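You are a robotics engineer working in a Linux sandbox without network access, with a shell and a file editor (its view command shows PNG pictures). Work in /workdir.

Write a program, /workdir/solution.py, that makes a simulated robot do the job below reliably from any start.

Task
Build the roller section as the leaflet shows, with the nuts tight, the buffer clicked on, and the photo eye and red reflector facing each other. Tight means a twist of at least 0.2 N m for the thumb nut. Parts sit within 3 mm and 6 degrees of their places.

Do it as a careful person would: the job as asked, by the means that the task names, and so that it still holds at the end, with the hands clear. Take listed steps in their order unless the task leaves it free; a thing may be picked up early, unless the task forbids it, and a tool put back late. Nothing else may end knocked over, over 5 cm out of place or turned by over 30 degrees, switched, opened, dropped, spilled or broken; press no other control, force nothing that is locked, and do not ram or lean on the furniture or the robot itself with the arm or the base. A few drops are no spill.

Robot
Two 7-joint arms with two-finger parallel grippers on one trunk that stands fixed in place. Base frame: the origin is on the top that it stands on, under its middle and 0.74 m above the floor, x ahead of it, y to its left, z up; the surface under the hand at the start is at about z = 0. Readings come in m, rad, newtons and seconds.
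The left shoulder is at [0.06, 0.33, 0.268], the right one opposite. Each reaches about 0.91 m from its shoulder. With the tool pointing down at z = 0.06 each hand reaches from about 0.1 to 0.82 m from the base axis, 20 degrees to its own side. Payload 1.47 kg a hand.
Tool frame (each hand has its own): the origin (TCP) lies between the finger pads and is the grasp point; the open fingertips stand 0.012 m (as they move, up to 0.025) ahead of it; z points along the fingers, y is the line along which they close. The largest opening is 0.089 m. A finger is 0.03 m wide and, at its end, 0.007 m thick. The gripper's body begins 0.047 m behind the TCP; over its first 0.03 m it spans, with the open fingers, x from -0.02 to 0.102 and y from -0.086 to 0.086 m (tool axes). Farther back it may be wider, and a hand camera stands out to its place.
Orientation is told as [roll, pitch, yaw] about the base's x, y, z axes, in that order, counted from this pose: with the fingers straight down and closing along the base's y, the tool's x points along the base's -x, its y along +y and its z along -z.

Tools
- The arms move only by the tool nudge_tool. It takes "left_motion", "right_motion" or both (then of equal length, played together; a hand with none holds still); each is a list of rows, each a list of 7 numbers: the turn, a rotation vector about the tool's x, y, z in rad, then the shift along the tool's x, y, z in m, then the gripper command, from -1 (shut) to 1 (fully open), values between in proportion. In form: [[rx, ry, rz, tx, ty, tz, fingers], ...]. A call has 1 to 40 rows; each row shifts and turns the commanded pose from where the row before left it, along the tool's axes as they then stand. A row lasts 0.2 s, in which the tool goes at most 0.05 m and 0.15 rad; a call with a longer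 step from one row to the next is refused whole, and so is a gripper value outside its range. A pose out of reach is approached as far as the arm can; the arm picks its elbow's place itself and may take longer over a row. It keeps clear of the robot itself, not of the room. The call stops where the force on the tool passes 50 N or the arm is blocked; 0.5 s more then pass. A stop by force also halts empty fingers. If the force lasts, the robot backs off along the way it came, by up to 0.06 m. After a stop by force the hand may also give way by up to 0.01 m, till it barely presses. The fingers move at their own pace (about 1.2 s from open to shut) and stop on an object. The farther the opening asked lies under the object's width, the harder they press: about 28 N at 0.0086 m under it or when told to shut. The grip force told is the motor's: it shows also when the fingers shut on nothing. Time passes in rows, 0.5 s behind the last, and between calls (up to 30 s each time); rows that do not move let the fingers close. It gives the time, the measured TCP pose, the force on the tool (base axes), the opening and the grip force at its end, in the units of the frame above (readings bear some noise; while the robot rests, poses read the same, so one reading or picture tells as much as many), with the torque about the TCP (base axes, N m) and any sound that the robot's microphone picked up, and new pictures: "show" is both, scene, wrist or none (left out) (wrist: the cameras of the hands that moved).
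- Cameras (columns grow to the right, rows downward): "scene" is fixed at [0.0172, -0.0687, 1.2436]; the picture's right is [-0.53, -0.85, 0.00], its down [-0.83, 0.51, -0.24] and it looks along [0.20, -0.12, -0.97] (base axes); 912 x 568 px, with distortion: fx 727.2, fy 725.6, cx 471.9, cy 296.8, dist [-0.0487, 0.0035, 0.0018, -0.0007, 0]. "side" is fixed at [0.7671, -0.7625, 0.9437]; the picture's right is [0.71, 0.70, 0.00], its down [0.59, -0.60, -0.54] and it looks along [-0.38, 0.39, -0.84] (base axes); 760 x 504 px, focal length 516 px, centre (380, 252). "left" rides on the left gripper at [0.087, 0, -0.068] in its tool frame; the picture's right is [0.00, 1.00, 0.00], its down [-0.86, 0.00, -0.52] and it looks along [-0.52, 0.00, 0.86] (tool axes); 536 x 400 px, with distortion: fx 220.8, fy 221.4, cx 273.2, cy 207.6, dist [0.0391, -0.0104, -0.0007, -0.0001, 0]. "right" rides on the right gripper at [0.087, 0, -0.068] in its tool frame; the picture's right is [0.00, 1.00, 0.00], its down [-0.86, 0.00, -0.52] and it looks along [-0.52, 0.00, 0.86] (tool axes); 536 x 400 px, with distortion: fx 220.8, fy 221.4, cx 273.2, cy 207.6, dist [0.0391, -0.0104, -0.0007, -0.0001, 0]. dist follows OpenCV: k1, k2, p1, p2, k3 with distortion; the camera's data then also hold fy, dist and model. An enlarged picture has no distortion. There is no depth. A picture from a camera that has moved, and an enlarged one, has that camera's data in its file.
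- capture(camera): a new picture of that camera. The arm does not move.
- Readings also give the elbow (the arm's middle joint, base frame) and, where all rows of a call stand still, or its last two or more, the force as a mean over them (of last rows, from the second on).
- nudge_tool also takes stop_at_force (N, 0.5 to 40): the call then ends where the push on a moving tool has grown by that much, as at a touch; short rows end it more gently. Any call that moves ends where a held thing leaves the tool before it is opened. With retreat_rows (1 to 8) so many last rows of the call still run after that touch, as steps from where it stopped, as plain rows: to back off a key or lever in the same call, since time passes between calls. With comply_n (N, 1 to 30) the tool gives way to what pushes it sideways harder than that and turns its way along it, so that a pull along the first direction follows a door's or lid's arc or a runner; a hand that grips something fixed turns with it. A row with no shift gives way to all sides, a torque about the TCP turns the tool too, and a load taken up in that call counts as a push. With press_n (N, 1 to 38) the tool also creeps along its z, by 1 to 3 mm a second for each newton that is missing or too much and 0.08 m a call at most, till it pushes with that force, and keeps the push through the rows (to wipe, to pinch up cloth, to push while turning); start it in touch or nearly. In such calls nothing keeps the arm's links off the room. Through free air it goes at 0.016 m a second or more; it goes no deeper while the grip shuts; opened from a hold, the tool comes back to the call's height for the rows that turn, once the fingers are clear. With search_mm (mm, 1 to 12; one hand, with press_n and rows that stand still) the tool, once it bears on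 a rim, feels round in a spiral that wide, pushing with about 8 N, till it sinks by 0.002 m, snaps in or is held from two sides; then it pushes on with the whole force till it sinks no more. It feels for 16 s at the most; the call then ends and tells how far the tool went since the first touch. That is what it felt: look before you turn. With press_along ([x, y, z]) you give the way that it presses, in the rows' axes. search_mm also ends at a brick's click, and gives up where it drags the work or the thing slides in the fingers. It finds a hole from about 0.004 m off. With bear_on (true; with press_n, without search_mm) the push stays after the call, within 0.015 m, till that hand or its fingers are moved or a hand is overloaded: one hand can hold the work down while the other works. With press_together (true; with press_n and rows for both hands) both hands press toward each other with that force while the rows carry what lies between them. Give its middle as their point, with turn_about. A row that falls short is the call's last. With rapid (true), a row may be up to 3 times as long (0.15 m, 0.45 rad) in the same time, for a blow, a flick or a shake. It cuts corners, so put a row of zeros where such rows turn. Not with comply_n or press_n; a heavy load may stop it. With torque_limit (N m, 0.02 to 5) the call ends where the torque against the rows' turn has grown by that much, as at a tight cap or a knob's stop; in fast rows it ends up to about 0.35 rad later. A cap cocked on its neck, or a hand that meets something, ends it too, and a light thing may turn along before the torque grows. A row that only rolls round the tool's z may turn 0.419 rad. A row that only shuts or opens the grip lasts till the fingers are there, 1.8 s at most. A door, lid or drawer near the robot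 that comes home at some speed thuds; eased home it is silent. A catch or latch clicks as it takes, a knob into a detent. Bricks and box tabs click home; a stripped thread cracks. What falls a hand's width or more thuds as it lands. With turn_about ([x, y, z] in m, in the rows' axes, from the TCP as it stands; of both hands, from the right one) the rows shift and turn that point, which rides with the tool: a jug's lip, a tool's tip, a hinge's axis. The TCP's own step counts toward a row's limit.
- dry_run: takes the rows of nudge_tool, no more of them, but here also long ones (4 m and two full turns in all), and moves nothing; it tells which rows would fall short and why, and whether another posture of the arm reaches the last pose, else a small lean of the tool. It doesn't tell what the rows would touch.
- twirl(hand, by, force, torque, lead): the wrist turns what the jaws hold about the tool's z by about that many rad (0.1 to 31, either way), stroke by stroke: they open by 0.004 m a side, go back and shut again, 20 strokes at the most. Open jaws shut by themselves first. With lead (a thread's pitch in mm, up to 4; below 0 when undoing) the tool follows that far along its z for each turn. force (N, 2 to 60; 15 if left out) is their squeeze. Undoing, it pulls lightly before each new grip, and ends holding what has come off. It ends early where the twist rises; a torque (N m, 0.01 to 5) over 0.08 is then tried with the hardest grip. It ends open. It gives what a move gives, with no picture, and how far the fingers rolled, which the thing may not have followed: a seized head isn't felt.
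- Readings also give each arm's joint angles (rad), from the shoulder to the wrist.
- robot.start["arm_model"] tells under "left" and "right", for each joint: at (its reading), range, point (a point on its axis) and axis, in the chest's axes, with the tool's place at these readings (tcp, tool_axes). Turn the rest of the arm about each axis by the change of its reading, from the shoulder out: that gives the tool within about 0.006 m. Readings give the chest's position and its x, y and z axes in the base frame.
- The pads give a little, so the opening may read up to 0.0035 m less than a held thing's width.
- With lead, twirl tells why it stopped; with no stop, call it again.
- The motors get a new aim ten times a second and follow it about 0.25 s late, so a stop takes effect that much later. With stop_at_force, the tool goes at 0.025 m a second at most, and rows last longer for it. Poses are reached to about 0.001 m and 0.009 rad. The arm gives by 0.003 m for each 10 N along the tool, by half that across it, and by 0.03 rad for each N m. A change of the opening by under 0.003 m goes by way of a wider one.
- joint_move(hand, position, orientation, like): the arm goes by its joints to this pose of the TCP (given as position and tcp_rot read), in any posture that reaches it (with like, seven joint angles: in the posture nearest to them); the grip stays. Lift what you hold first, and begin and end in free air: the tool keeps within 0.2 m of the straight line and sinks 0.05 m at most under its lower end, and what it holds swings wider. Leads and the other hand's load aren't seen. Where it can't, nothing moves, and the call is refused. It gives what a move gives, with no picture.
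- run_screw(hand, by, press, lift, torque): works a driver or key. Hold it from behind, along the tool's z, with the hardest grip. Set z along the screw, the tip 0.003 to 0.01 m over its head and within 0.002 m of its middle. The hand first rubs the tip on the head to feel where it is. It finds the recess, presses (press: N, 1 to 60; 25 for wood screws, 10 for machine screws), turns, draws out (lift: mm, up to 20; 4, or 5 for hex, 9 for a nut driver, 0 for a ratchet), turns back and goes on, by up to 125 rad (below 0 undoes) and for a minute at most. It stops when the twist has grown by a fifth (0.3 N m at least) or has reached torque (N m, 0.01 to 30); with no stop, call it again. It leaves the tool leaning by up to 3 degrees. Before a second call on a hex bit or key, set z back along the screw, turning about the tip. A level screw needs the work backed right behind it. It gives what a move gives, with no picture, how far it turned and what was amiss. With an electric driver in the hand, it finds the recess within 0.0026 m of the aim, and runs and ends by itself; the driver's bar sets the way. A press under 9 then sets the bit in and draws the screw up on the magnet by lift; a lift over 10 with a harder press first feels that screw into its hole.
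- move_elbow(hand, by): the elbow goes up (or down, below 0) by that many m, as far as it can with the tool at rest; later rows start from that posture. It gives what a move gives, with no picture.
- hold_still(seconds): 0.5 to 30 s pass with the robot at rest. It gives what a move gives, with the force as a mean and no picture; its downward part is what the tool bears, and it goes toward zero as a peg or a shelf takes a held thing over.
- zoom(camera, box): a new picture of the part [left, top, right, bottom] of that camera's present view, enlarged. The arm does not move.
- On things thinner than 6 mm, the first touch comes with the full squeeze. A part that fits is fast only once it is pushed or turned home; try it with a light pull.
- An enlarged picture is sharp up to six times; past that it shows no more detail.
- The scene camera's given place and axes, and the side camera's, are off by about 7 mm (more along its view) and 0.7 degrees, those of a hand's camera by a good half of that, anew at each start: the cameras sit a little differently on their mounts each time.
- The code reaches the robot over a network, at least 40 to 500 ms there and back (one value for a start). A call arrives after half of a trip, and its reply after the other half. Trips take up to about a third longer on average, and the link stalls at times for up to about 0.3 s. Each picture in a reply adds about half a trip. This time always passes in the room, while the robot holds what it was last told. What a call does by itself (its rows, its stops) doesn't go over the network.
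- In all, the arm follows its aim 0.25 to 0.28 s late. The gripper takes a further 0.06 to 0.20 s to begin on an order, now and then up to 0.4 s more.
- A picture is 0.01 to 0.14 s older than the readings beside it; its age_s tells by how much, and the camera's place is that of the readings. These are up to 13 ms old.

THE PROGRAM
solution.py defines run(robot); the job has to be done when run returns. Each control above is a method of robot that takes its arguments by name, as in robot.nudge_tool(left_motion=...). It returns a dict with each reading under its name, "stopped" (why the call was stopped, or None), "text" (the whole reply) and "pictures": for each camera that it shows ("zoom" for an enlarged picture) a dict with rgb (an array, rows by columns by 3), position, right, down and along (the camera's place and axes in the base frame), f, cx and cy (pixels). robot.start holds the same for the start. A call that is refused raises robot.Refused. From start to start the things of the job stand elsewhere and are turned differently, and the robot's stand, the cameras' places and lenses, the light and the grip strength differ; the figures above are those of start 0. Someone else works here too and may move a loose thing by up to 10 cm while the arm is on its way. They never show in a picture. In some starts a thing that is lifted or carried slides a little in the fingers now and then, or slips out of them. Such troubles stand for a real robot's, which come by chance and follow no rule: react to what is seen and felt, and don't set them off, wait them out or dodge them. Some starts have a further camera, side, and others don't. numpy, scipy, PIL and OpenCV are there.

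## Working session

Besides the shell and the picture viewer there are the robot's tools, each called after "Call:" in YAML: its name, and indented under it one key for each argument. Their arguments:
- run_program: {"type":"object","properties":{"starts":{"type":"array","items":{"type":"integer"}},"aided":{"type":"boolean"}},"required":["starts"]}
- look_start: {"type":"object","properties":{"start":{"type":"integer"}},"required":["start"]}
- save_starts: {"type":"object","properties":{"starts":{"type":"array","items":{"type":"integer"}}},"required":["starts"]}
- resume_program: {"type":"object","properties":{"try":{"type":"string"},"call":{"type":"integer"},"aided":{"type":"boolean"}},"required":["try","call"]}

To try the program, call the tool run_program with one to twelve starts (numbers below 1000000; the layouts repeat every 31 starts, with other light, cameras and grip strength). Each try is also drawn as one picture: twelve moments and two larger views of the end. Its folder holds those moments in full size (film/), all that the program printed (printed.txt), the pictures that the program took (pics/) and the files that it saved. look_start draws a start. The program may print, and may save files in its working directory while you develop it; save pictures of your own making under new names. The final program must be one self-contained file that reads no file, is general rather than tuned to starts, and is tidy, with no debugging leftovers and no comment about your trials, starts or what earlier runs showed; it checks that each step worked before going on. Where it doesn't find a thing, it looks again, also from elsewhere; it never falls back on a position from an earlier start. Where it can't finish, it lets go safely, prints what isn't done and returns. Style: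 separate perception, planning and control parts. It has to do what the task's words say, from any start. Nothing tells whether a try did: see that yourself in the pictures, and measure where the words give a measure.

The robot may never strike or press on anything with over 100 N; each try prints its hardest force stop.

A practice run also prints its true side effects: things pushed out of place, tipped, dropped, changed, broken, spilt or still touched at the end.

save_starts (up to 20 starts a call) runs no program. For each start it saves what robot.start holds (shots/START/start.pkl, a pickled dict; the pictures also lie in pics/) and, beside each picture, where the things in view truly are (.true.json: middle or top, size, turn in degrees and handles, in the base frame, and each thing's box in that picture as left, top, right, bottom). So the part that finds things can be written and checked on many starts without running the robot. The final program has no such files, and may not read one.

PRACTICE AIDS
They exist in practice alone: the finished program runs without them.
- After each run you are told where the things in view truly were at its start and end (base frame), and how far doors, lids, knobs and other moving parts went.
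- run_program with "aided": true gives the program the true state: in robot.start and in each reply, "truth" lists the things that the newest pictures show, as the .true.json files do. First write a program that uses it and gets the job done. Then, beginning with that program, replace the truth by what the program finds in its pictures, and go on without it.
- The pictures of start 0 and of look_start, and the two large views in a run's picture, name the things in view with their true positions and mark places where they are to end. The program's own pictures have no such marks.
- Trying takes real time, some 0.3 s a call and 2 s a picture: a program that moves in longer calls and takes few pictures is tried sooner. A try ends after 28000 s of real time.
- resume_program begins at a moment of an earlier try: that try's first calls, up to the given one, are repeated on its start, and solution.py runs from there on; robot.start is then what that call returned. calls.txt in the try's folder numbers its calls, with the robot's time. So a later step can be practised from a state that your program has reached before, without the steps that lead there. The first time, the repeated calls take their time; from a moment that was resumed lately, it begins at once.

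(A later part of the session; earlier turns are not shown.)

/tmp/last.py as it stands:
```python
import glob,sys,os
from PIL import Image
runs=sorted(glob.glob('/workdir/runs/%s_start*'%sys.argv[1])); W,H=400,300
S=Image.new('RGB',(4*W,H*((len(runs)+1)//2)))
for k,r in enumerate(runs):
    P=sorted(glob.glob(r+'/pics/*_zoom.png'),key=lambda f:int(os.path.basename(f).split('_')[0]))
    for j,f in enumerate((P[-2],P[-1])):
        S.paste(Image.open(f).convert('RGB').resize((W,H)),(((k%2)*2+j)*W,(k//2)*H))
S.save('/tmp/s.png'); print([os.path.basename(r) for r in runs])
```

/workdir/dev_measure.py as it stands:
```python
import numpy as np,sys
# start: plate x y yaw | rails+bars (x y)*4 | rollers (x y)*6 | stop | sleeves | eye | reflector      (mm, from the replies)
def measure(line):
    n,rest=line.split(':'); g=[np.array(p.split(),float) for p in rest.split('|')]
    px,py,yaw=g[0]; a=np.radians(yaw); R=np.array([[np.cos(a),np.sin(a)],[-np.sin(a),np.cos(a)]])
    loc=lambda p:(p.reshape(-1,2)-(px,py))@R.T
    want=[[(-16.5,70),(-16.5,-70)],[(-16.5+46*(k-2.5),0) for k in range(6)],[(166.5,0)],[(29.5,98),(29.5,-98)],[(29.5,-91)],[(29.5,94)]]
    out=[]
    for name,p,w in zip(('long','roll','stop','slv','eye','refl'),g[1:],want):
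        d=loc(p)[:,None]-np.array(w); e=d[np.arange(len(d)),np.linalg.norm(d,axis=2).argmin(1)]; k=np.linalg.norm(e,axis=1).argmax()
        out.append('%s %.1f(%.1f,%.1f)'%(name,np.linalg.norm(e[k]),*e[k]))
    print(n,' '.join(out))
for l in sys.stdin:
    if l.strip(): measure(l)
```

```bash
cd /workdir; cmp solution.py backup/solution_032.py && cmp solution.py runs/033_start84/solution.py && echo same; ./py dev_measure.py <<'E'
77: 429 -230 -93 | 501 -217 360 -209 360 -209 500 -217 | 437 -98 429 -190 424 -282 428 -236 434 -144 423 -328 | 420 -396 | 525 -265 330 -255 | 337 -254 | 522 -265
78: 442 -31 -91 | 512 -16 511 -15 371 -14 372 -13 | 442 101 440 -83 440 9 440 -37 443 54 439 -130 | 439 -197 | 344 -58 539 -63 | 351 -60 | 535 -62
79: 440 -92 -95 | 511 -81 511 -82 372 -69 373 -69 | 452 40 442 -52 436 -143 438 -98 446 -6 432 -190 | 426 -257 | 535 -130 340 -113 | 348 -114 | 532 -129
80: 398 -27 -89 | 328 -12 328 -11 468 -9 468 -9 | 396 105 397 -79 396 13 398 -33 398 59 401 -125 | 400 -194 | 497 -55 300 -58 | 308 -57 | 492 -55
81: 434 5 -88 | 503 25 503 24 364 21 364 19 | 430 91 430 138 433 46 434 0 434 -46 438 -93 | 438 -161 | 337 -28 532 -22 | 344 -26 | 529 -22
82: 430 -102 -90 | 360 -85 500 -84 501 -85 360 -84 | 430 -61 430 -153 430 30 430 -200 430 -16 428 -107 | 430 -268 | 528 -131 333 -131 | 340 -131 | 524 -131
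83: 445 -95 -88.5 | 375 -81 514 -77 514 -77 374 -80 | 445 -147 441 37 442 -9 448 -194 444 -56 444 -101 | 449 -261 | 543 -122 | 355 -128 | 540 -122
84: 443 -216 -89 | 512 -198 513 -198 373 -200 373 -200 | 440 -84 442 -175 442 -268 442 -222 440 -130 444 -314 | 447 -383 | 541 -244 346 -248 | 353 -247 | 538 -244
E
./py /tmp/last.py 033
```

```text
same
77 long 1.2(-0.3,1.2) roll 2.3(-0.3,-2.3) stop 0.4(-0.3,-0.3) slv 0.8(0.6,0.4) eye 0.8(-0.7,0.4) refl 0.9(0.6,0.7)
78 long 1.5(0.7,-1.3) roll 2.7(-0.5,-2.7) stop 0.5(-0.5,-0.1) slv 0.9(-0.8,0.5) eye 1.2(1.1,0.5) refl 0.5(-0.1,-0.5)
79 long 1.4(-0.6,1.3) roll 1.7(-0.7,-1.5) stop 1.0(-0.9,0.4) slv 0.3(0.1,0.2) eye 1.3(0.4,1.3) refl 1.1(-0.7,0.9)
80 long 0.8(-0.7,0.3) roll 2.0(-0.5,-1.9) stop 1.0(0.5,-0.9) slv 0.6(-0.2,-0.5) eye 1.2(-1.1,0.5) refl 0.5(0.1,-0.5)
81 long 2.0(-1.9,0.6) roll 2.3(-1.5,-1.8) stop 1.9(-0.5,-1.8) slv 1.3(0.9,-1.0) eye 1.7(-1.7,-0.0) refl 0.8(0.8,-0.0)
82 long 1.5(-1.5,0.0) roll 2.5(-1.5,-2.0) stop 0.5(-0.5,-0.0) slv 1.1(-0.5,1.0) eye 1.1(-0.5,1.0) refl 0.5(-0.5,0.0)
83 long 0.8(0.7,0.4) roll 1.5(-0.5,-1.4) stop 0.6(-0.5,-0.3) slv 0.7(0.1,-0.7) eye 1.1(1.1,0.2) refl 0.3(-0.0,0.3)
84 long 0.8(-0.7,0.3) roll 2.0(-0.5,-1.9) stop 1.2(0.5,1.1) slv 0.9(0.8,0.5) eye 0.5(-0.1,0.5) refl 0.5(0.2,0.5)
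['033_start77', '033_start78', '033_start79', '033_start80', '033_start81', '033_start82', '033_start83', '033_start84']
```

View /tmp/s.png

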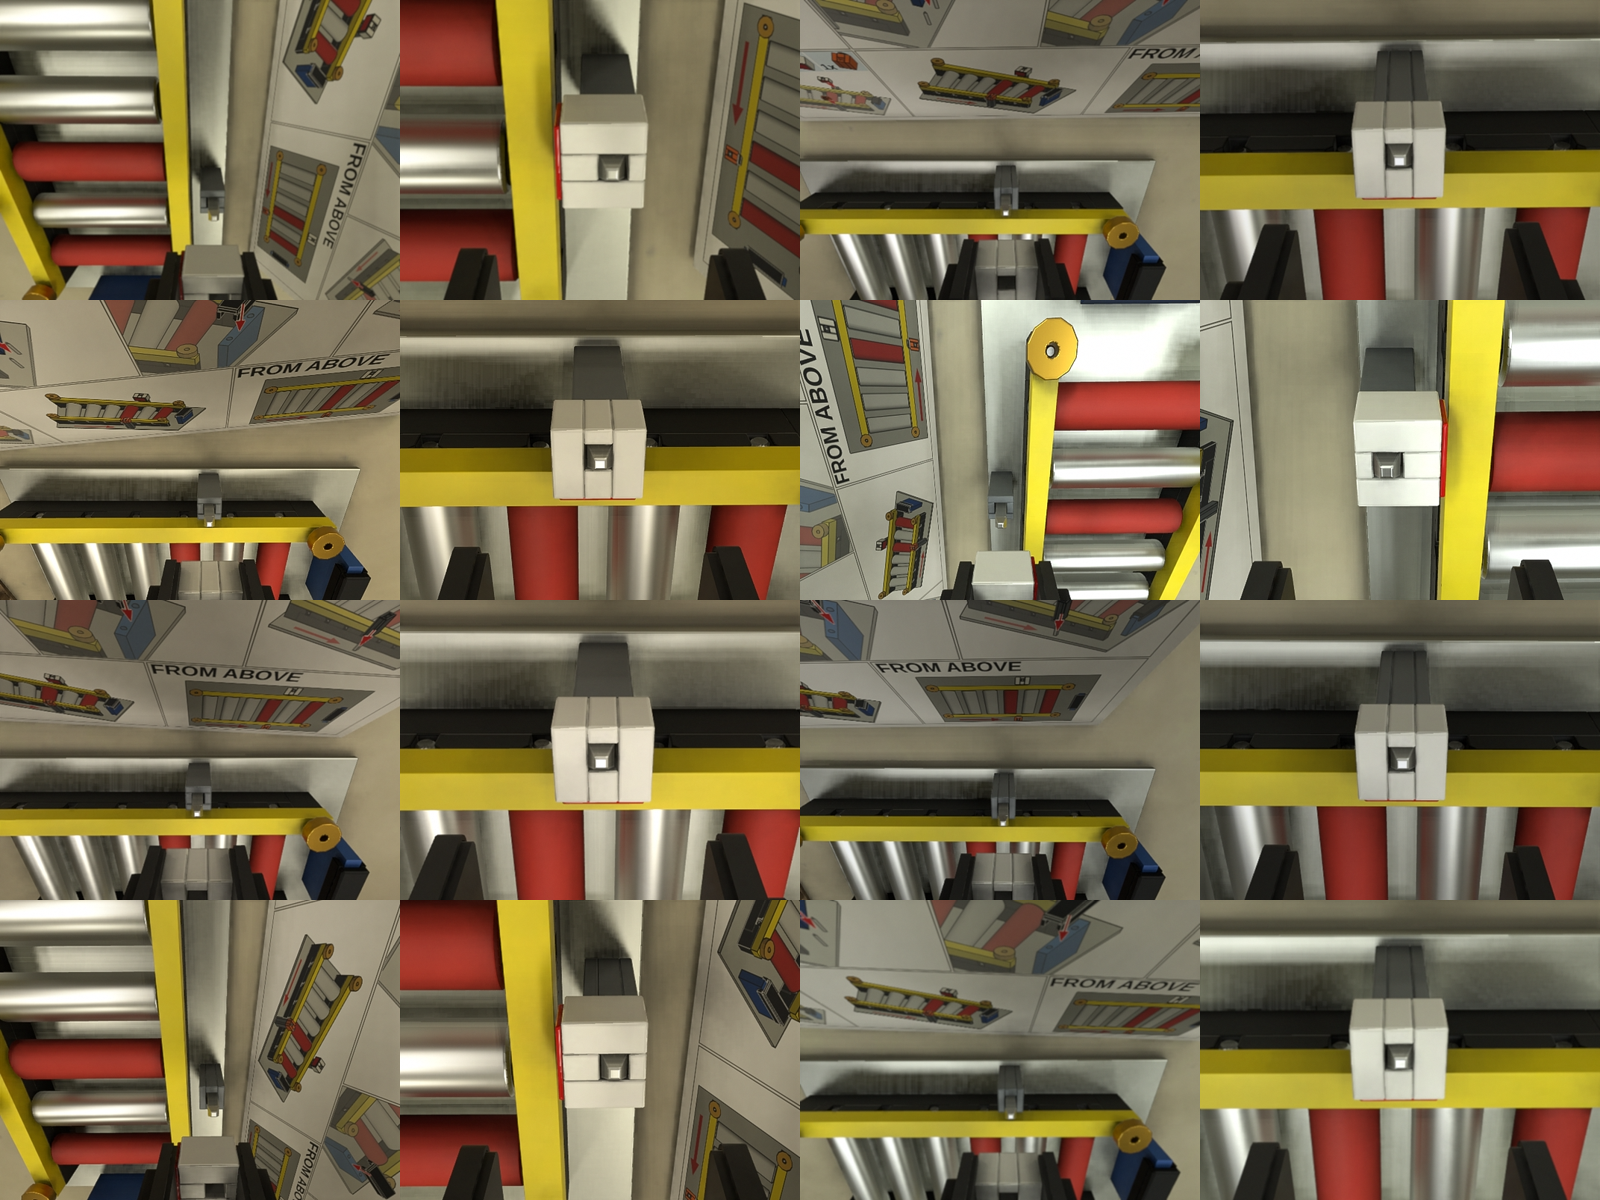

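View /workdir/runs/033_start83/film.png

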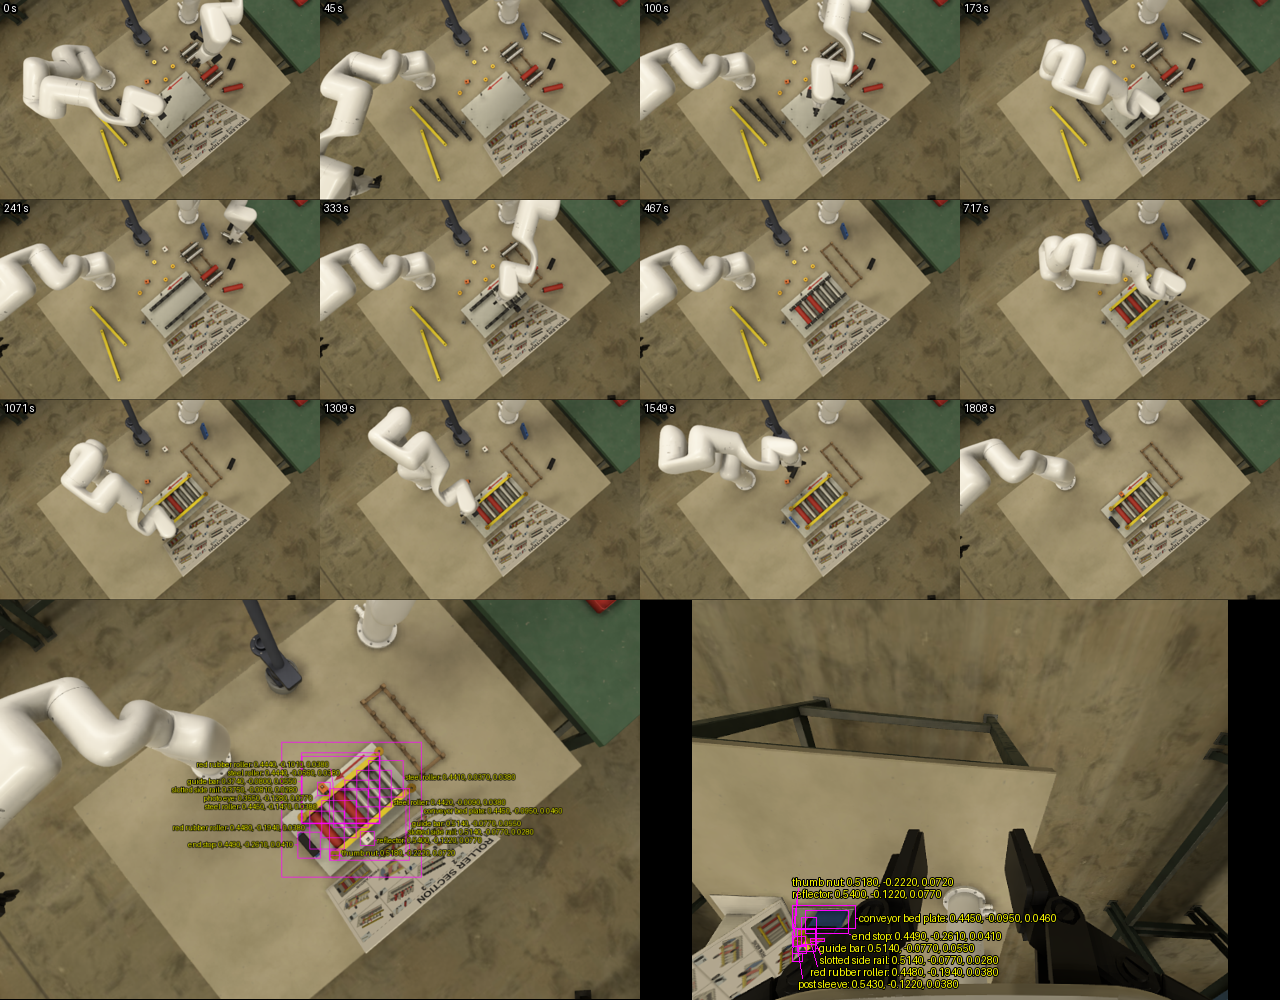

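Call:
run_program:
  starts: [85,86,87,88,89,90,91,92]

```text
start 85: the program ran to its end; ended at 2482 s after 929 calls; force stops 0; side effects: none; picture: runs/034_start85/film.png
truly, at the start (base frame, m): conveyor bed plate middle [0.437, -0.193, 0.046], turned -93.0 degrees; slotted side rail middle [0.325, -0.458, 0.018], turned 0.0 degrees; guide bar middle [0.462, -0.576, 0.009], turned -165.0 degrees; slotted side rail middle [0.36, -0.493, 0.018], turned 0.0 degrees; guide bar middle [0.329, -0.716, 0.009], turned 14.0 degrees; steel roller middle [0.294, 0.103, 0.022], turned -86.0 degrees; steel roller middle [0.224, 0.349, 0.016], turned 140.0 degrees; steel roller middle [0.526, 0.121, 0.022], turned -86.0 degrees; red rubber roller middle [0.118, 0.034, 0.016], turned -91.0 degrees; steel roller middle [0.341, 0.107, 0.022], turned -86.0 degrees; red rubber roller middle [0.48, 0.117, 0.022], turned -86.0 degrees; end stop middle [0.147, 0.219, 0.031], turned -99.0 degrees; post sleeve middle [0.266, -0.229, 0.028], turned 150.0 degrees; post sleeve middle [0.144, -0.405, 0.028], turned 153.0 degrees; photo eye middle [0.252, -0.112, 0.011], turned -26.0 degrees; reflector middle [0.193, -0.069, 0.011], turned -32.0 degrees
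truly, at the end (base frame, m): conveyor bed plate middle [0.437, -0.193, 0.046], turned -93.0 degrees; slotted side rail middle [0.509, -0.18, 0.028], turned 87.0 degrees; guide bar middle [0.509, -0.18, 0.055], turned -93.0 degrees; slotted side rail middle [0.368, -0.171, 0.028], turned 86.0 degrees; guide bar middle [0.368, -0.172, 0.055], turned 87.0 degrees; steel roller middle [0.446, -0.06, 0.038], turned 177.0 degrees; steel roller middle [0.432, -0.244, 0.038], turned -3.0 degrees; steel roller middle [0.438, -0.152, 0.038], turned 177.0 degrees; red rubber roller middle [0.431, -0.29, 0.038], turned 177.0 degrees; steel roller middle [0.442, -0.106, 0.038], turned 177.0 degrees; red rubber roller middle [0.436, -0.198, 0.038], turned 177.0 degrees; end stop middle [0.427, -0.359, 0.041], turned 87.0 degrees; post sleeve middle [0.533, -0.228, 0.038], turned -4.0 degrees; post sleeve middle [0.337, -0.216, 0.038], turned 177.0 degrees; photo eye middle [0.345, -0.216, 0.077], turned -93.0 degrees; reflector middle [0.53, -0.227, 0.077], turned -93.0 degrees
side rail 1: done
side rail 2: done
steel roller in slot 1: done
steel roller in slot 2: done
steel roller in slot 3: done
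red roller in slot 4: done
steel roller in slot 5: the steel roller has slipped out of the fingers
steel roller in slot 5: done
red roller in slot 6: done
guide bar 1: done
guide bar 2: done
thumb nut 1: done
thumb nut 2: done
thumb nut 3: done
thumb nut 4: done
end stop: the end stop has slipped out of the fingers
end stop: the right arm did not get where it should (it fell short)
end stop: the right arm did not get where it should (it fell short)
end stop: the fingers met something above the end stop
end stop: the fingers met something above the end stop
end stop: done
buffer: the buffer does not go into its place
end stop: the buffer does not click onto it, so it is turned over
end stop: the end stop has slipped out of the fingers
end stop: done
buffer: done
post sleeve 1: done
post sleeve 2: done
photo eye: done
reflector: done

start 86: the program ran to its end; ended at 1626 s after 580 calls; force stops 0; side effects: none; picture: runs/034_start86/film.png
truly, at the start (base frame, m): conveyor bed plate middle [0.44, 0.012, 0.046], turned 90.0 degrees; slotted side rail middle [0.467, -0.255, 0.018], turned -4.0 degrees; guide bar middle [0.408, -0.534, 0.009], turned -16.0 degrees; slotted side rail middle [0.419, -0.331, 0.018], turned -179.0 degrees; guide bar middle [0.419, -0.409, 0.009], turned -15.0 degrees; steel roller middle [0.221, 0.325, 0.022], turned -91.0 degrees; steel roller middle [0.314, 0.323, 0.022], turned -91.0 degrees; steel roller middle [0.468, 0.501, 0.016], turned 14.0 degrees; red rubber roller middle [0.36, 0.322, 0.022], turned -91.0 degrees; steel roller middle [0.267, 0.324, 0.022], turned -91.0 degrees; red rubber roller middle [0.407, 0.321, 0.022], turned -91.0 degrees; end stop middle [0.282, 0.465, 0.031], turned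 -121.0 degrees; post sleeve middle [0.253, -0.03, 0.028], turned 126.0 degrees; post sleeve middle [0.16, -0.143, 0.028], turned -167.0 degrees; photo eye middle [0.245, -0.203, 0.011], turned 26.0 degrees; reflector middle [0.277, 0.031, 0.011], turned 18.0 degrees
truly, at the end (base frame, m): conveyor bed plate middle [0.44, 0.012, 0.046], turned 90.0 degrees; slotted side rail middle [0.51, -0.006, 0.028], turned 90.0 degrees; guide bar middle [0.509, -0.006, 0.055], turned 90.0 degrees; slotted side rail middle [0.369, -0.005, 0.028], turned -90.0 degrees; guide bar middle [0.37, -0.004, 0.055], turned 90.0 degrees; steel roller middle [0.438, 0.063, 0.038], turned 180.0 degrees; steel roller middle [0.437, -0.075, 0.038], turned 0.0 degrees; steel roller middle [0.44, -0.12, 0.038], turned 180.0 degrees; red rubber roller middle [0.44, 0.018, 0.038], turned 0.0 degrees; steel roller middle [0.439, -0.029, 0.038], turned 180.0 degrees; red rubber roller middle [0.439, 0.109, 0.038], turned 0.0 degrees; end stop middle [0.439, 0.178, 0.041], turned -90.0 degrees; post sleeve middle [0.538, 0.042, 0.038], turned 180.0 degrees; post sleeve middle [0.341, 0.041, 0.038], turned -90.0 degrees; photo eye middle [0.53, 0.042, 0.077], turned 90.0 degrees; reflector middle [0.345, 0.041, 0.077], turned 90.0 degrees
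side rail 1: done
side rail 2: done
steel roller in slot 1: the steel roller does not look as expected from close by
steel roller in slot 1: done
steel roller in slot 2: done
steel roller in slot 3: done
red roller in slot 4: done
steel roller in slot 5: the steel roller does not look as expected from close by
steel roller in slot 5: done
red roller in slot 6: done
guide bar 1: done
guide bar 2: done
thumb nut 1: done
thumb nut 2: done
thumb nut 3: done
thumb nut 4: done
end stop: done
buffer: done
post sleeve 1: done
post sleeve 2: done
photo eye: done
reflector: done

start 87: the program ran to its end; ended at 1681 s after 559 calls; force stops 0; side effects: none; picture: runs/034_start87/film.png
truly, at the start (base frame, m): conveyor bed plate middle [0.452, 0.016, 0.046], turned -89.0 degrees; slotted side rail middle [0.285, -0.24, 0.018], turned 0.0 degrees; guide bar middle [0.423, -0.376, 0.009], turned 2.0 degrees; slotted side rail middle [0.405, -0.286, 0.018], turned -2.0 degrees; guide bar middle [0.428, -0.508, 0.009], turned -1.0 degrees; steel roller middle [0.257, 0.293, 0.022], turned -89.0 degrees; steel roller middle [0.35, 0.295, 0.022], turned -89.0 degrees; steel roller middle [0.49, 0.299, 0.022], turned -89.0 degrees; red rubber roller middle [0.397, 0.297, 0.022], turned -89.0 degrees; steel roller middle [0.215, 0.156, 0.016], turned 178.0 degrees; red rubber roller middle [0.527, 0.502, 0.016], turned -83.0 degrees; end stop middle [0.258, 0.432, 0.031], turned -118.0 degrees; post sleeve middle [0.158, 0.038, 0.028], turned 151.0 degrees; post sleeve middle [0.27, 0.045, 0.028], turned -120.0 degrees; photo eye middle [0.147, 0.244, 0.011], turned -154.0 degrees; reflector middle [0.281, -0.047, 0.011], turned 177.0 degrees
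truly, at the end (base frame, m): conveyor bed plate middle [0.451, 0.016, 0.046], turned -89.0 degrees; slotted side rail middle [0.381, 0.032, 0.028], turned 91.0 degrees; guide bar middle [0.52, 0.032, 0.055], turned 91.0 degrees; slotted side rail middle [0.521, 0.034, 0.028], turned 91.0 degrees; guide bar middle [0.381, 0.032, 0.055], turned 91.0 degrees; steel roller middle [0.448, 0.056, 0.038], turned -179.0 degrees; steel roller middle [0.453, -0.036, 0.038], turned 1.0 degrees; steel roller middle [0.449, 0.102, 0.038], turned 1.0 degrees; red rubber roller middle [0.451, -0.082, 0.038], turned 1.0 degrees; steel roller middle [0.447, 0.148, 0.038], turned -179.0 degrees; red rubber roller middle [0.449, 0.01, 0.038], turned -179.0 degrees; end stop middle [0.453, -0.151, 0.041], turned -89.0 degrees; post sleeve middle [0.353, -0.015, 0.038], turned -179.0 degrees; post sleeve middle [0.55, -0.013, 0.038], turned 91.0 degrees; photo eye middle [0.361, -0.015, 0.077], turned -89.0 degrees; reflector middle [0.545, -0.012, 0.077], turned -89.0 degrees
side rail 1: done
side rail 2: done
steel roller in slot 1: done
steel roller in slot 2: done
steel roller in slot 3: done
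red roller in slot 4: done
steel roller in slot 5: done
red roller in slot 6: done
guide bar 1: done
guide bar 2: done
thumb nut 1: done
thumb nut 2: done
thumb nut 3: done
thumb nut 4: done
end stop: done
buffer: done
post sleeve 1: done
post sleeve 2: done
photo eye: done
reflector: done

start 88: the program ran to its end; ended at 1729 s after 584 calls; force stops 0; side effects: none; picture: runs/034_start88/film.png
truly, at the start (base frame, m): conveyor bed plate middle [0.441, -0.061, 0.046], turned -92.0 degrees; slotted side rail middle [0.354, -0.305, 0.018], turned -2.0 degrees; guide bar middle [0.36, -0.391, 0.009], turned 0.0 degrees; slotted side rail middle [0.334, -0.353, 0.018], turned -1.0 degrees; guide bar middle [0.354, -0.523, 0.009], turned 141.0 degrees; steel roller middle [0.268, 0.226, 0.022], turned -84.0 degrees; steel roller middle [0.36, 0.236, 0.022], turned -84.0 degrees; steel roller middle [0.499, 0.251, 0.022], turned -84.0 degrees; red rubber roller middle [0.407, 0.241, 0.022], turned -84.0 degrees; steel roller middle [0.314, 0.231, 0.022], turned -84.0 degrees; red rubber roller middle [0.233, 0.428, 0.016], turned 7.0 degrees; end stop middle [0.211, 0.333, 0.031], turned -80.0 degrees; post sleeve middle [0.126, -0.117, 0.028], turned -105.0 degrees; post sleeve middle [0.091, -0.043, 0.028], turned 131.0 degrees; photo eye middle [0.242, -0.061, 0.011], turned 157.0 degrees; reflector middle [0.256, -0.15, 0.011], turned -38.0 degrees
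truly, at the end (base frame, m): conveyor bed plate middle [0.44, -0.061, 0.046], turned -92.0 degrees; slotted side rail middle [0.512, -0.047, 0.028], turned 88.0 degrees; guide bar middle [0.371, -0.041, 0.055], turned 88.0 degrees; slotted side rail middle [0.371, -0.042, 0.028], turned 88.0 degrees; guide bar middle [0.512, -0.046, 0.055], turned -92.0 degrees; steel roller middle [0.436, -0.113, 0.038], turned 178.0 degrees; steel roller middle [0.443, 0.025, 0.038], turned -2.0 degrees; steel roller middle [0.445, 0.071, 0.038], turned -2.0 degrees; red rubber roller middle [0.44, -0.067, 0.038], turned -2.0 degrees; steel roller middle [0.441, -0.021, 0.038], turned -2.0 degrees; red rubber roller middle [0.435, -0.16, 0.038], turned -2.0 degrees; end stop middle [0.435, -0.227, 0.041], turned -92.0 degrees; post sleeve middle [0.537, -0.093, 0.038], turned -2.0 degrees; post sleeve middle [0.342, -0.087, 0.038], turned 178.0 degrees; photo eye middle [0.348, -0.087, 0.077], turned -92.0 degrees; reflector middle [0.534, -0.094, 0.077], turned -92.0 degrees
side rail 1: done
side rail 2: the side rail has slipped out of the fingers
side rail 2: done
steel roller in slot 1: done
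steel roller in slot 2: done
steel roller in slot 3: done
red roller in slot 4: done
steel roller in slot 5: done
red roller in slot 6: done
guide bar 1: done
guide bar 2: done
thumb nut 1: done
thumb nut 2: done
thumb nut 3: done
thumb nut 4: done
end stop: done
buffer: done
post sleeve 1: done
post sleeve 2: done
photo eye: done
reflector: done

start 89: the program ran to its end; ended at 2023 s after 771 calls; force stops 0; side effects: none; picture: runs/034_start89/film.png
truly, at the start (base frame, m): conveyor bed plate middle [0.382, 0.219, 0.046], turned -95.0 degrees; slotted side rail middle [0.225, 0.001, 0.018], turned 0.0 degrees; guide bar middle [0.327, -0.096, 0.009], turned -5.0 degrees; slotted side rail middle [0.242, -0.035, 0.018], turned -1.0 degrees; guide bar middle [0.314, -0.269, 0.009], turned -161.0 degrees; steel roller middle [0.191, 0.528, 0.022], turned -84.0 degrees; steel roller middle [0.022, 0.476, 0.016], turned -106.0 degrees; steel roller middle [0.542, 0.591, 0.016], turned 110.0 degrees; red rubber roller middle [0.33, 0.543, 0.022], turned -84.0 degrees; steel roller middle [0.237, 0.533, 0.022], turned -84.0 degrees; red rubber roller middle [0.166, 0.781, 0.016], turned -138.0 degrees; end stop middle [0.186, 0.657, 0.031], turned -70.0 degrees; post sleeve middle [0.227, 0.359, 0.028], turned 157.0 degrees; post sleeve middle [0.277, -0.156, 0.028], turned 65.0 degrees; photo eye middle [0.214, 0.269, 0.011], turned -124.0 degrees; reflector middle [0.12, 0.436, 0.011], turned 20.0 degrees
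truly, at the end (base frame, m): conveyor bed plate middle [0.381, 0.22, 0.046], turned -95.0 degrees; slotted side rail middle [0.313, 0.243, 0.028], turned 85.0 degrees; guide bar middle [0.313, 0.243, 0.055], turned -95.0 degrees; slotted side rail middle [0.452, 0.231, 0.028], turned 86.0 degrees; guide bar middle [0.453, 0.231, 0.055], turned 85.0 degrees; steel roller middle [0.383, 0.26, 0.038], turned 175.0 degrees; steel roller middle [0.376, 0.169, 0.038], turned 175.0 degrees; steel roller middle [0.391, 0.352, 0.038], turned -5.0 degrees; red rubber roller middle [0.372, 0.122, 0.038], turned 175.0 degrees; steel roller middle [0.388, 0.306, 0.038], turned 175.0 degrees; red rubber roller middle [0.379, 0.214, 0.038], turned 175.0 degrees; end stop middle [0.368, 0.054, 0.041], turned -95.0 degrees; post sleeve middle [0.28, 0.198, 0.038], turned 85.0 degrees; post sleeve middle [0.477, 0.183, 0.038], turned 85.0 degrees; photo eye middle [0.288, 0.198, 0.077], turned -95.0 degrees; reflector middle [0.472, 0.183, 0.077], turned -95.0 degrees
side rail 1: done
side rail 2: done
steel roller in slot 1: the steel roller has slipped out of the fingers
steel roller in slot 1: done
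steel roller in slot 2: done
steel roller in slot 3: done
red roller in slot 4: done
steel roller in slot 5: done
red roller in slot 6: done
guide bar 1: done
guide bar 2: done
thumb nut 1: done
thumb nut 2: the thumb nut has slipped out of the fingers
thumb nut 2: done
thumb nut 3: done
thumb nut 4: done
end stop: done
buffer: done
post sleeve 1: done
post sleeve 2: done
photo eye: done
reflector: done

start 90: the program ran to its end; ended at 1827 s after 585 calls; force stops 0; side effects: none; picture: runs/034_start90/film.png
truly, at the start (base frame, m): conveyor bed plate middle [0.445, -0.057, 0.046], turned -87.0 degrees; slotted side rail middle [0.373, -0.308, 0.018], turned -180.0 degrees; guide bar middle [0.356, -0.444, 0.009], turned 1.0 degrees; slotted side rail middle [0.327, -0.363, 0.018], turned 7.0 degrees; guide bar middle [0.459, -0.497, 0.009], turned -2.0 degrees; steel roller middle [0.224, 0.243, 0.022], turned -93.0 degrees; steel roller middle [0.317, 0.238, 0.022], turned -93.0 degrees; steel roller middle [0.371, 0.468, 0.016], turned -146.0 degrees; red rubber roller middle [0.364, 0.236, 0.022], turned -93.0 degrees; steel roller middle [0.271, 0.241, 0.022], turned -93.0 degrees; red rubber roller middle [0.599, 0.343, 0.016], turned -101.0 degrees; end stop middle [0.33, 0.359, 0.031], turned -95.0 degrees; post sleeve middle [0.251, -0.039, 0.028], turned -111.0 degrees; post sleeve middle [0.202, 0.005, 0.028], turned -94.0 degrees; photo eye middle [0.108, -0.04, 0.011], turned 66.0 degrees; reflector middle [0.067, -0.192, 0.011], turned -91.0 degrees
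truly, at the end (base frame, m): conveyor bed plate middle [0.445, -0.057, 0.046], turned -87.0 degrees; slotted side rail middle [0.514, -0.037, 0.028], turned -87.0 degrees; guide bar middle [0.375, -0.043, 0.055], turned 93.0 degrees; slotted side rail middle [0.374, -0.043, 0.028], turned 93.0 degrees; guide bar middle [0.514, -0.037, 0.055], turned 93.0 degrees; steel roller middle [0.448, -0.108, 0.038], turned -177.0 degrees; steel roller middle [0.439, 0.029, 0.038], turned 3.0 degrees; steel roller middle [0.438, 0.075, 0.038], turned -177.0 degrees; red rubber roller middle [0.445, -0.062, 0.038], turned -177.0 degrees; steel roller middle [0.442, -0.017, 0.038], turned -177.0 degrees; red rubber roller middle [0.451, -0.154, 0.038], turned -177.0 degrees; end stop middle [0.452, -0.224, 0.041], turned 93.0 degrees; post sleeve middle [0.544, -0.081, 0.038], turned -177.0 degrees; post sleeve middle [0.348, -0.091, 0.038], turned -177.0 degrees; photo eye middle [0.356, -0.091, 0.077], turned -88.0 degrees; reflector middle [0.541, -0.082, 0.077], turned -87.0 degrees
side rail 1: done
side rail 2: done
steel roller in slot 1: done
steel roller in slot 2: done
steel roller in slot 3: done
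red roller in slot 4: done
steel roller in slot 5: done
red roller in slot 6: done
guide bar 1: done
guide bar 2: done
thumb nut 1: done
thumb nut 2: done
thumb nut 3: done
thumb nut 4: done
end stop: done
buffer: done
post sleeve 1: done
post sleeve 2: done
photo eye: done
reflector: done

start 91: the program ran to its end; ended at 1738 s after 622 calls; force stops 0; side effects: none; picture: runs/034_start91/film.png
truly, at the start (base frame, m): conveyor bed plate middle [0.443, -0.208, 0.046], turned -91.0 degrees; slotted side rail middle [0.278, -0.438, 0.018], turned 2.0 degrees; guide bar middle [0.36, -0.541, 0.009], turned 0.0 degrees; slotted side rail middle [0.288, -0.496, 0.018], turned -178.0 degrees; guide bar middle [0.262, -0.675, 0.009], turned 163.0 degrees; steel roller middle [0.329, 0.129, 0.022], turned -100.0 degrees; steel roller middle [0.42, 0.112, 0.022], turned -100.0 degrees; steel roller middle [0.464, 0.267, 0.016], turned 168.0 degrees; red rubber roller middle [0.466, 0.104, 0.022], turned -100.0 degrees; steel roller middle [0.374, 0.12, 0.022], turned -100.0 degrees; red rubber roller middle [0.512, 0.095, 0.022], turned -100.0 degrees; end stop middle [0.164, 0.182, 0.031], turned -109.0 degrees; post sleeve middle [0.264, -0.257, 0.028], turned 174.0 degrees; post sleeve middle [0.281, -0.096, 0.028], turned 18.0 degrees; photo eye middle [0.172, -0.272, 0.011], turned -143.0 degrees; reflector middle [0.177, -0.04, 0.011], turned -105.0 degrees
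truly, at the end (base frame, m): conveyor bed plate middle [0.443, -0.208, 0.046], turned -91.0 degrees; slotted side rail middle [0.372, -0.19, 0.028], turned 89.0 degrees; guide bar middle [0.512, -0.192, 0.055], turned 89.0 degrees; slotted side rail middle [0.513, -0.192, 0.028], turned -91.0 degrees; guide bar middle [0.373, -0.19, 0.055], turned -90.0 degrees; steel roller middle [0.445, -0.122, 0.038], turned -1.0 degrees; steel roller middle [0.442, -0.26, 0.038], turned 179.0 degrees; steel roller middle [0.445, -0.076, 0.038], turned 179.0 degrees; red rubber roller middle [0.442, -0.214, 0.038], turned 179.0 degrees; steel roller middle [0.443, -0.168, 0.038], turned -1.0 degrees; red rubber roller middle [0.441, -0.307, 0.038], turned 179.0 degrees; end stop middle [0.44, -0.375, 0.041], turned -91.0 degrees; post sleeve middle [0.344, -0.236, 0.038], turned 180.0 degrees; post sleeve middle [0.54, -0.238, 0.038], turned 0.0 degrees; photo eye middle [0.351, -0.236, 0.077], turned -91.0 degrees; reflector middle [0.537, -0.239, 0.077], turned -91.0 degrees
side rail 1: done
side rail 2: done
steel roller in slot 1: done
steel roller in slot 2: done
steel roller in slot 3: done
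red roller in slot 4: done
steel roller in slot 5: done
red roller in slot 6: done
guide bar 1: done
guide bar 2: done
thumb nut 1: done
thumb nut 2: done
thumb nut 3: done
thumb nut 4: done
end stop: done
buffer: the buffer does not look as expected from close by
buffer: done
post sleeve 1: done
post sleeve 2: done
photo eye: done
reflector: done

start 92: the program ran to its end; ended at 1838 s after 600 calls; force stops 0; side effects: none; picture: runs/034_start92/film.png
truly, at the start (base frame, m): conveyor bed plate middle [0.411, -0.134, 0.046], turned 89.0 degrees; slotted side rail middle [0.352, -0.342, 0.018], turned 1.0 degrees; guide bar middle [0.315, -0.582, 0.009], turned 21.0 degrees; slotted side rail middle [0.304, -0.409, 0.018], turned 5.0 degrees; guide bar middle [0.239, -0.475, 0.009], turned -3.0 degrees; steel roller middle [0.245, 0.2, 0.022], turned -90.0 degrees; steel roller middle [0.338, 0.2, 0.022], turned -90.0 degrees; steel roller middle [0.477, 0.2, 0.022], turned -90.0 degrees; red rubber roller middle [0.34, 0.084, 0.016], turned 2.0 degrees; steel roller middle [0.291, 0.2, 0.022], turned -90.0 degrees; red rubber roller middle [0.319, 0.41, 0.016], turned -1.0 degrees; end stop middle [0.244, 0.311, 0.031], turned -87.0 degrees; post sleeve middle [0.261, -0.279, 0.028], turned 153.0 degrees; post sleeve middle [0.111, -0.208, 0.028], turned 144.0 degrees; photo eye middle [0.153, -0.26, 0.011], turned -170.0 degrees; reflector middle [0.207, 0.043, 0.011], turned -88.0 degrees
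truly, at the end (base frame, m): conveyor bed plate middle [0.411, -0.134, 0.046], turned 89.0 degrees; slotted side rail middle [0.481, -0.152, 0.028], turned -91.0 degrees; guide bar middle [0.341, -0.15, 0.055], turned 89.0 degrees; slotted side rail middle [0.341, -0.15, 0.028], turned 89.0 degrees; guide bar middle [0.481, -0.15, 0.055], turned 89.0 degrees; steel roller middle [0.408, -0.22, 0.038], turned 179.0 degrees; steel roller middle [0.411, -0.082, 0.038], turned -1.0 degrees; steel roller middle [0.409, -0.266, 0.038], turned 179.0 degrees; red rubber roller middle [0.413, -0.035, 0.038], turned -1.0 degrees; steel roller middle [0.409, -0.174, 0.038], turned 179.0 degrees; red rubber roller middle [0.41, -0.128, 0.038], turned -1.0 degrees; end stop middle [0.413, 0.032, 0.041], turned -91.0 degrees; post sleeve middle [0.314, -0.102, 0.038], turned 179.0 degrees; post sleeve middle [0.51, -0.105, 0.038], turned 89.0 degrees; photo eye middle [0.503, -0.106, 0.077], turned 89.0 degrees; reflector middle [0.317, -0.102, 0.077], turned 89.0 degrees
side rail 1: done
side rail 2: done
steel roller in slot 1: done
steel roller in slot 2: done
steel roller in slot 3: done
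red roller in slot 4: done
steel roller in slot 5: done
red roller in slot 6: done
guide bar 1: done
guide bar 2: done
thumb nut 1: done
thumb nut 2: done
thumb nut 3: done
thumb nut 4: done
end stop: done
buffer: done
post sleeve 1: done
post sleeve 2: done
photo eye: done
reflector: done
```

```bash
cd /workdir; ./py dev_measure.py <<'E'
85: 437 -193 -93.3 | 509 -180 509 -180 368 -171 368 -172 | 446 -60 432 -244 438 -152 431 -290 442 -106 436 -198 | 427 -359 | 533 -228 337 -216 | 345 -216 | 530 -227
85: 437 -193 -93 | 509 -180 509 -180 368 -171 368 -172 | 446 -60 432 -244 438 -152 431 -290 442 -106 436 -198 | 427 -359 | 533 -228 337 -216 | 345 -216 | 530 -227
86: 440 12 90 | 510 -6 509 -6 369 -5 370 -4 | 438 63 437 -75 440 -120 440 18 439 -29 439 109 | 439 178 | 538 42 341 41 | 530 42 | 345 41
87: 451 16 -89 | 381 32 520 32 521 34 381 32 | 448 56 453 -36 449 102 451 -82 447 148 449 10 | 453 -151 | 353 -15 550 -13 | 361 -15 | 545 -12
88: 440 -61 -92 | 512 -47 371 -41 371 -42 512 -46 | 436 -113 443 25 445 71 440 -67 441 -21 435 -160 | 435 -227 | 537 -93 342 -87 | 348 -87 | 534 -94
89: 381 220 -95 | 313 243 313 243 452 231 453 231 | 383 260 376 169 391 352 372 122 388 306 379 214 | 368 54 | 280 198 477 183 | 288 198 | 472 183
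90: 445 -57 -87 | 514 -37 375 -43 374 -43 514 -37 | 448 -108 439 29 438 75 445 -62 442 -17 451 -154 | 452 -224 | 544 -81 348 -91 | 356 -91 | 541 -82
91: 443 -208 -91 | 372 -190 512 -192 513 -192 373 -190 | 445 -122 442 -260 445 -76 442 -214 443 -168 441 -307 | 440 -375 | 344 -236 540 -238 | 351 -236 | 537 -239
92: 411 -134 89 | 481 -152 341 -150 341 -150 481 -150 | 408 -220 411 -82 409 -266 413 -35 409 -174 410 -128 | 413 32 | 314 -102 510 -105 | 503 -106 | 317 -102
E
./py /tmp/last.py 034; grep -c "slipped" runs/03[234]_start*/printed.txt
```

```text
85 long 1.5(-1.5,-0.2) roll 2.4(-1.3,-2.1) stop 0.5(-0.2,-0.4) slv 0.9(-0.8,-0.5) eye 1.3(-1.2,0.5) refl 1.2(-0.9,0.8)
85 long 1.9(-1.9,-0.1) roll 2.7(-1.8,2.0) stop 1.3(-0.2,-1.3) slv 1.5(-1.3,-0.7) eye 1.7(-1.7,0.3) refl 0.8(-0.4,0.7)
86 long 1.8(-1.5,1.0) roll 3.4(-1.5,3.0) stop 1.1(-0.5,1.0) slv 1.1(-0.5,1.0) eye 1.1(0.5,1.0) refl 1.1(-0.5,1.0)
87 long 1.9(1.7,-0.7) roll 2.4(-0.5,-2.3) stop 1.0(0.5,-0.9) slv 1.3(1.2,0.5) eye 0.5(-0.1,0.5) refl 0.5(0.1,-0.5)
88 long 1.7(-1.0,1.4) roll 2.2(-0.4,-2.2) stop 0.9(-0.4,0.8) slv 1.0(-0.1,1.0) eye 0.3(-0.3,-0.0) refl 1.1(0.2,1.1)
89 long 1.1(-0.7,0.8) roll 1.8(-0.9,-1.5) stop 1.5(0.0,1.5) slv 1.4(1.2,-0.7) eye 0.6(0.5,0.3) refl 0.6(-0.6,-0.1)
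90 long 1.4(-1.1,0.8) roll 1.6(-0.7,-1.5) stop 1.9(0.6,-1.7) slv 0.9(-0.6,-0.6) eye 0.4(-0.2,0.3) refl 0.7(0.5,0.6)
91 long 1.5(-0.7,-1.3) roll 1.0(-0.5,-0.9) stop 0.5(0.5,-0.1) slv 1.3(-1.2,-0.5) eye 0.5(0.1,-0.5) refl 0.5(-0.1,0.5)
92 long 1.7(1.7,-0.3) roll 1.6(-0.5,1.5) stop 1.0(-0.5,0.9) slv 1.3(1.2,-0.5) eye 0.5(0.1,-0.5) refl 1.0(0.9,0.5)
['034_start85', '034_start86', '034_start87', '034_start88', '034_start89', '034_start90', '034_start91', '034_start92']
runs/032_start69/printed.txt:0
runs/032_start70/printed.txt:1
runs/032_start71/printed.txt:0
runs/032_start72/printed.txt:3
runs/032_start73/printed.txt:3
runs/032_start74/printed.txt:0
runs/032_start75/printed.txt:0
runs/032_start76/printed.txt:0
runs/033_start77/printed.txt:2
runs/033_start78/printed.txt:0
runs/033_start79/printed.txt:0
runs/033_start80/printed.txt:1
runs/033_start81/printed.txt:2
runs/033_start82/printed.txt:2
runs/033_start83/printed.txt:0
runs/033_start84/printed.txt:0
runs/034_start85/printed.txt:3
runs/034_start86/printed.txt:0
runs/034_start87/printed.txt:0
runs/034_start88/printed.txt:1
runs/034_start89/printed.txt:2
runs/034_start90/printed.txt:0
runs/034_start91/printed.txt:0
runs/034_start92/printed.txt:0
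```

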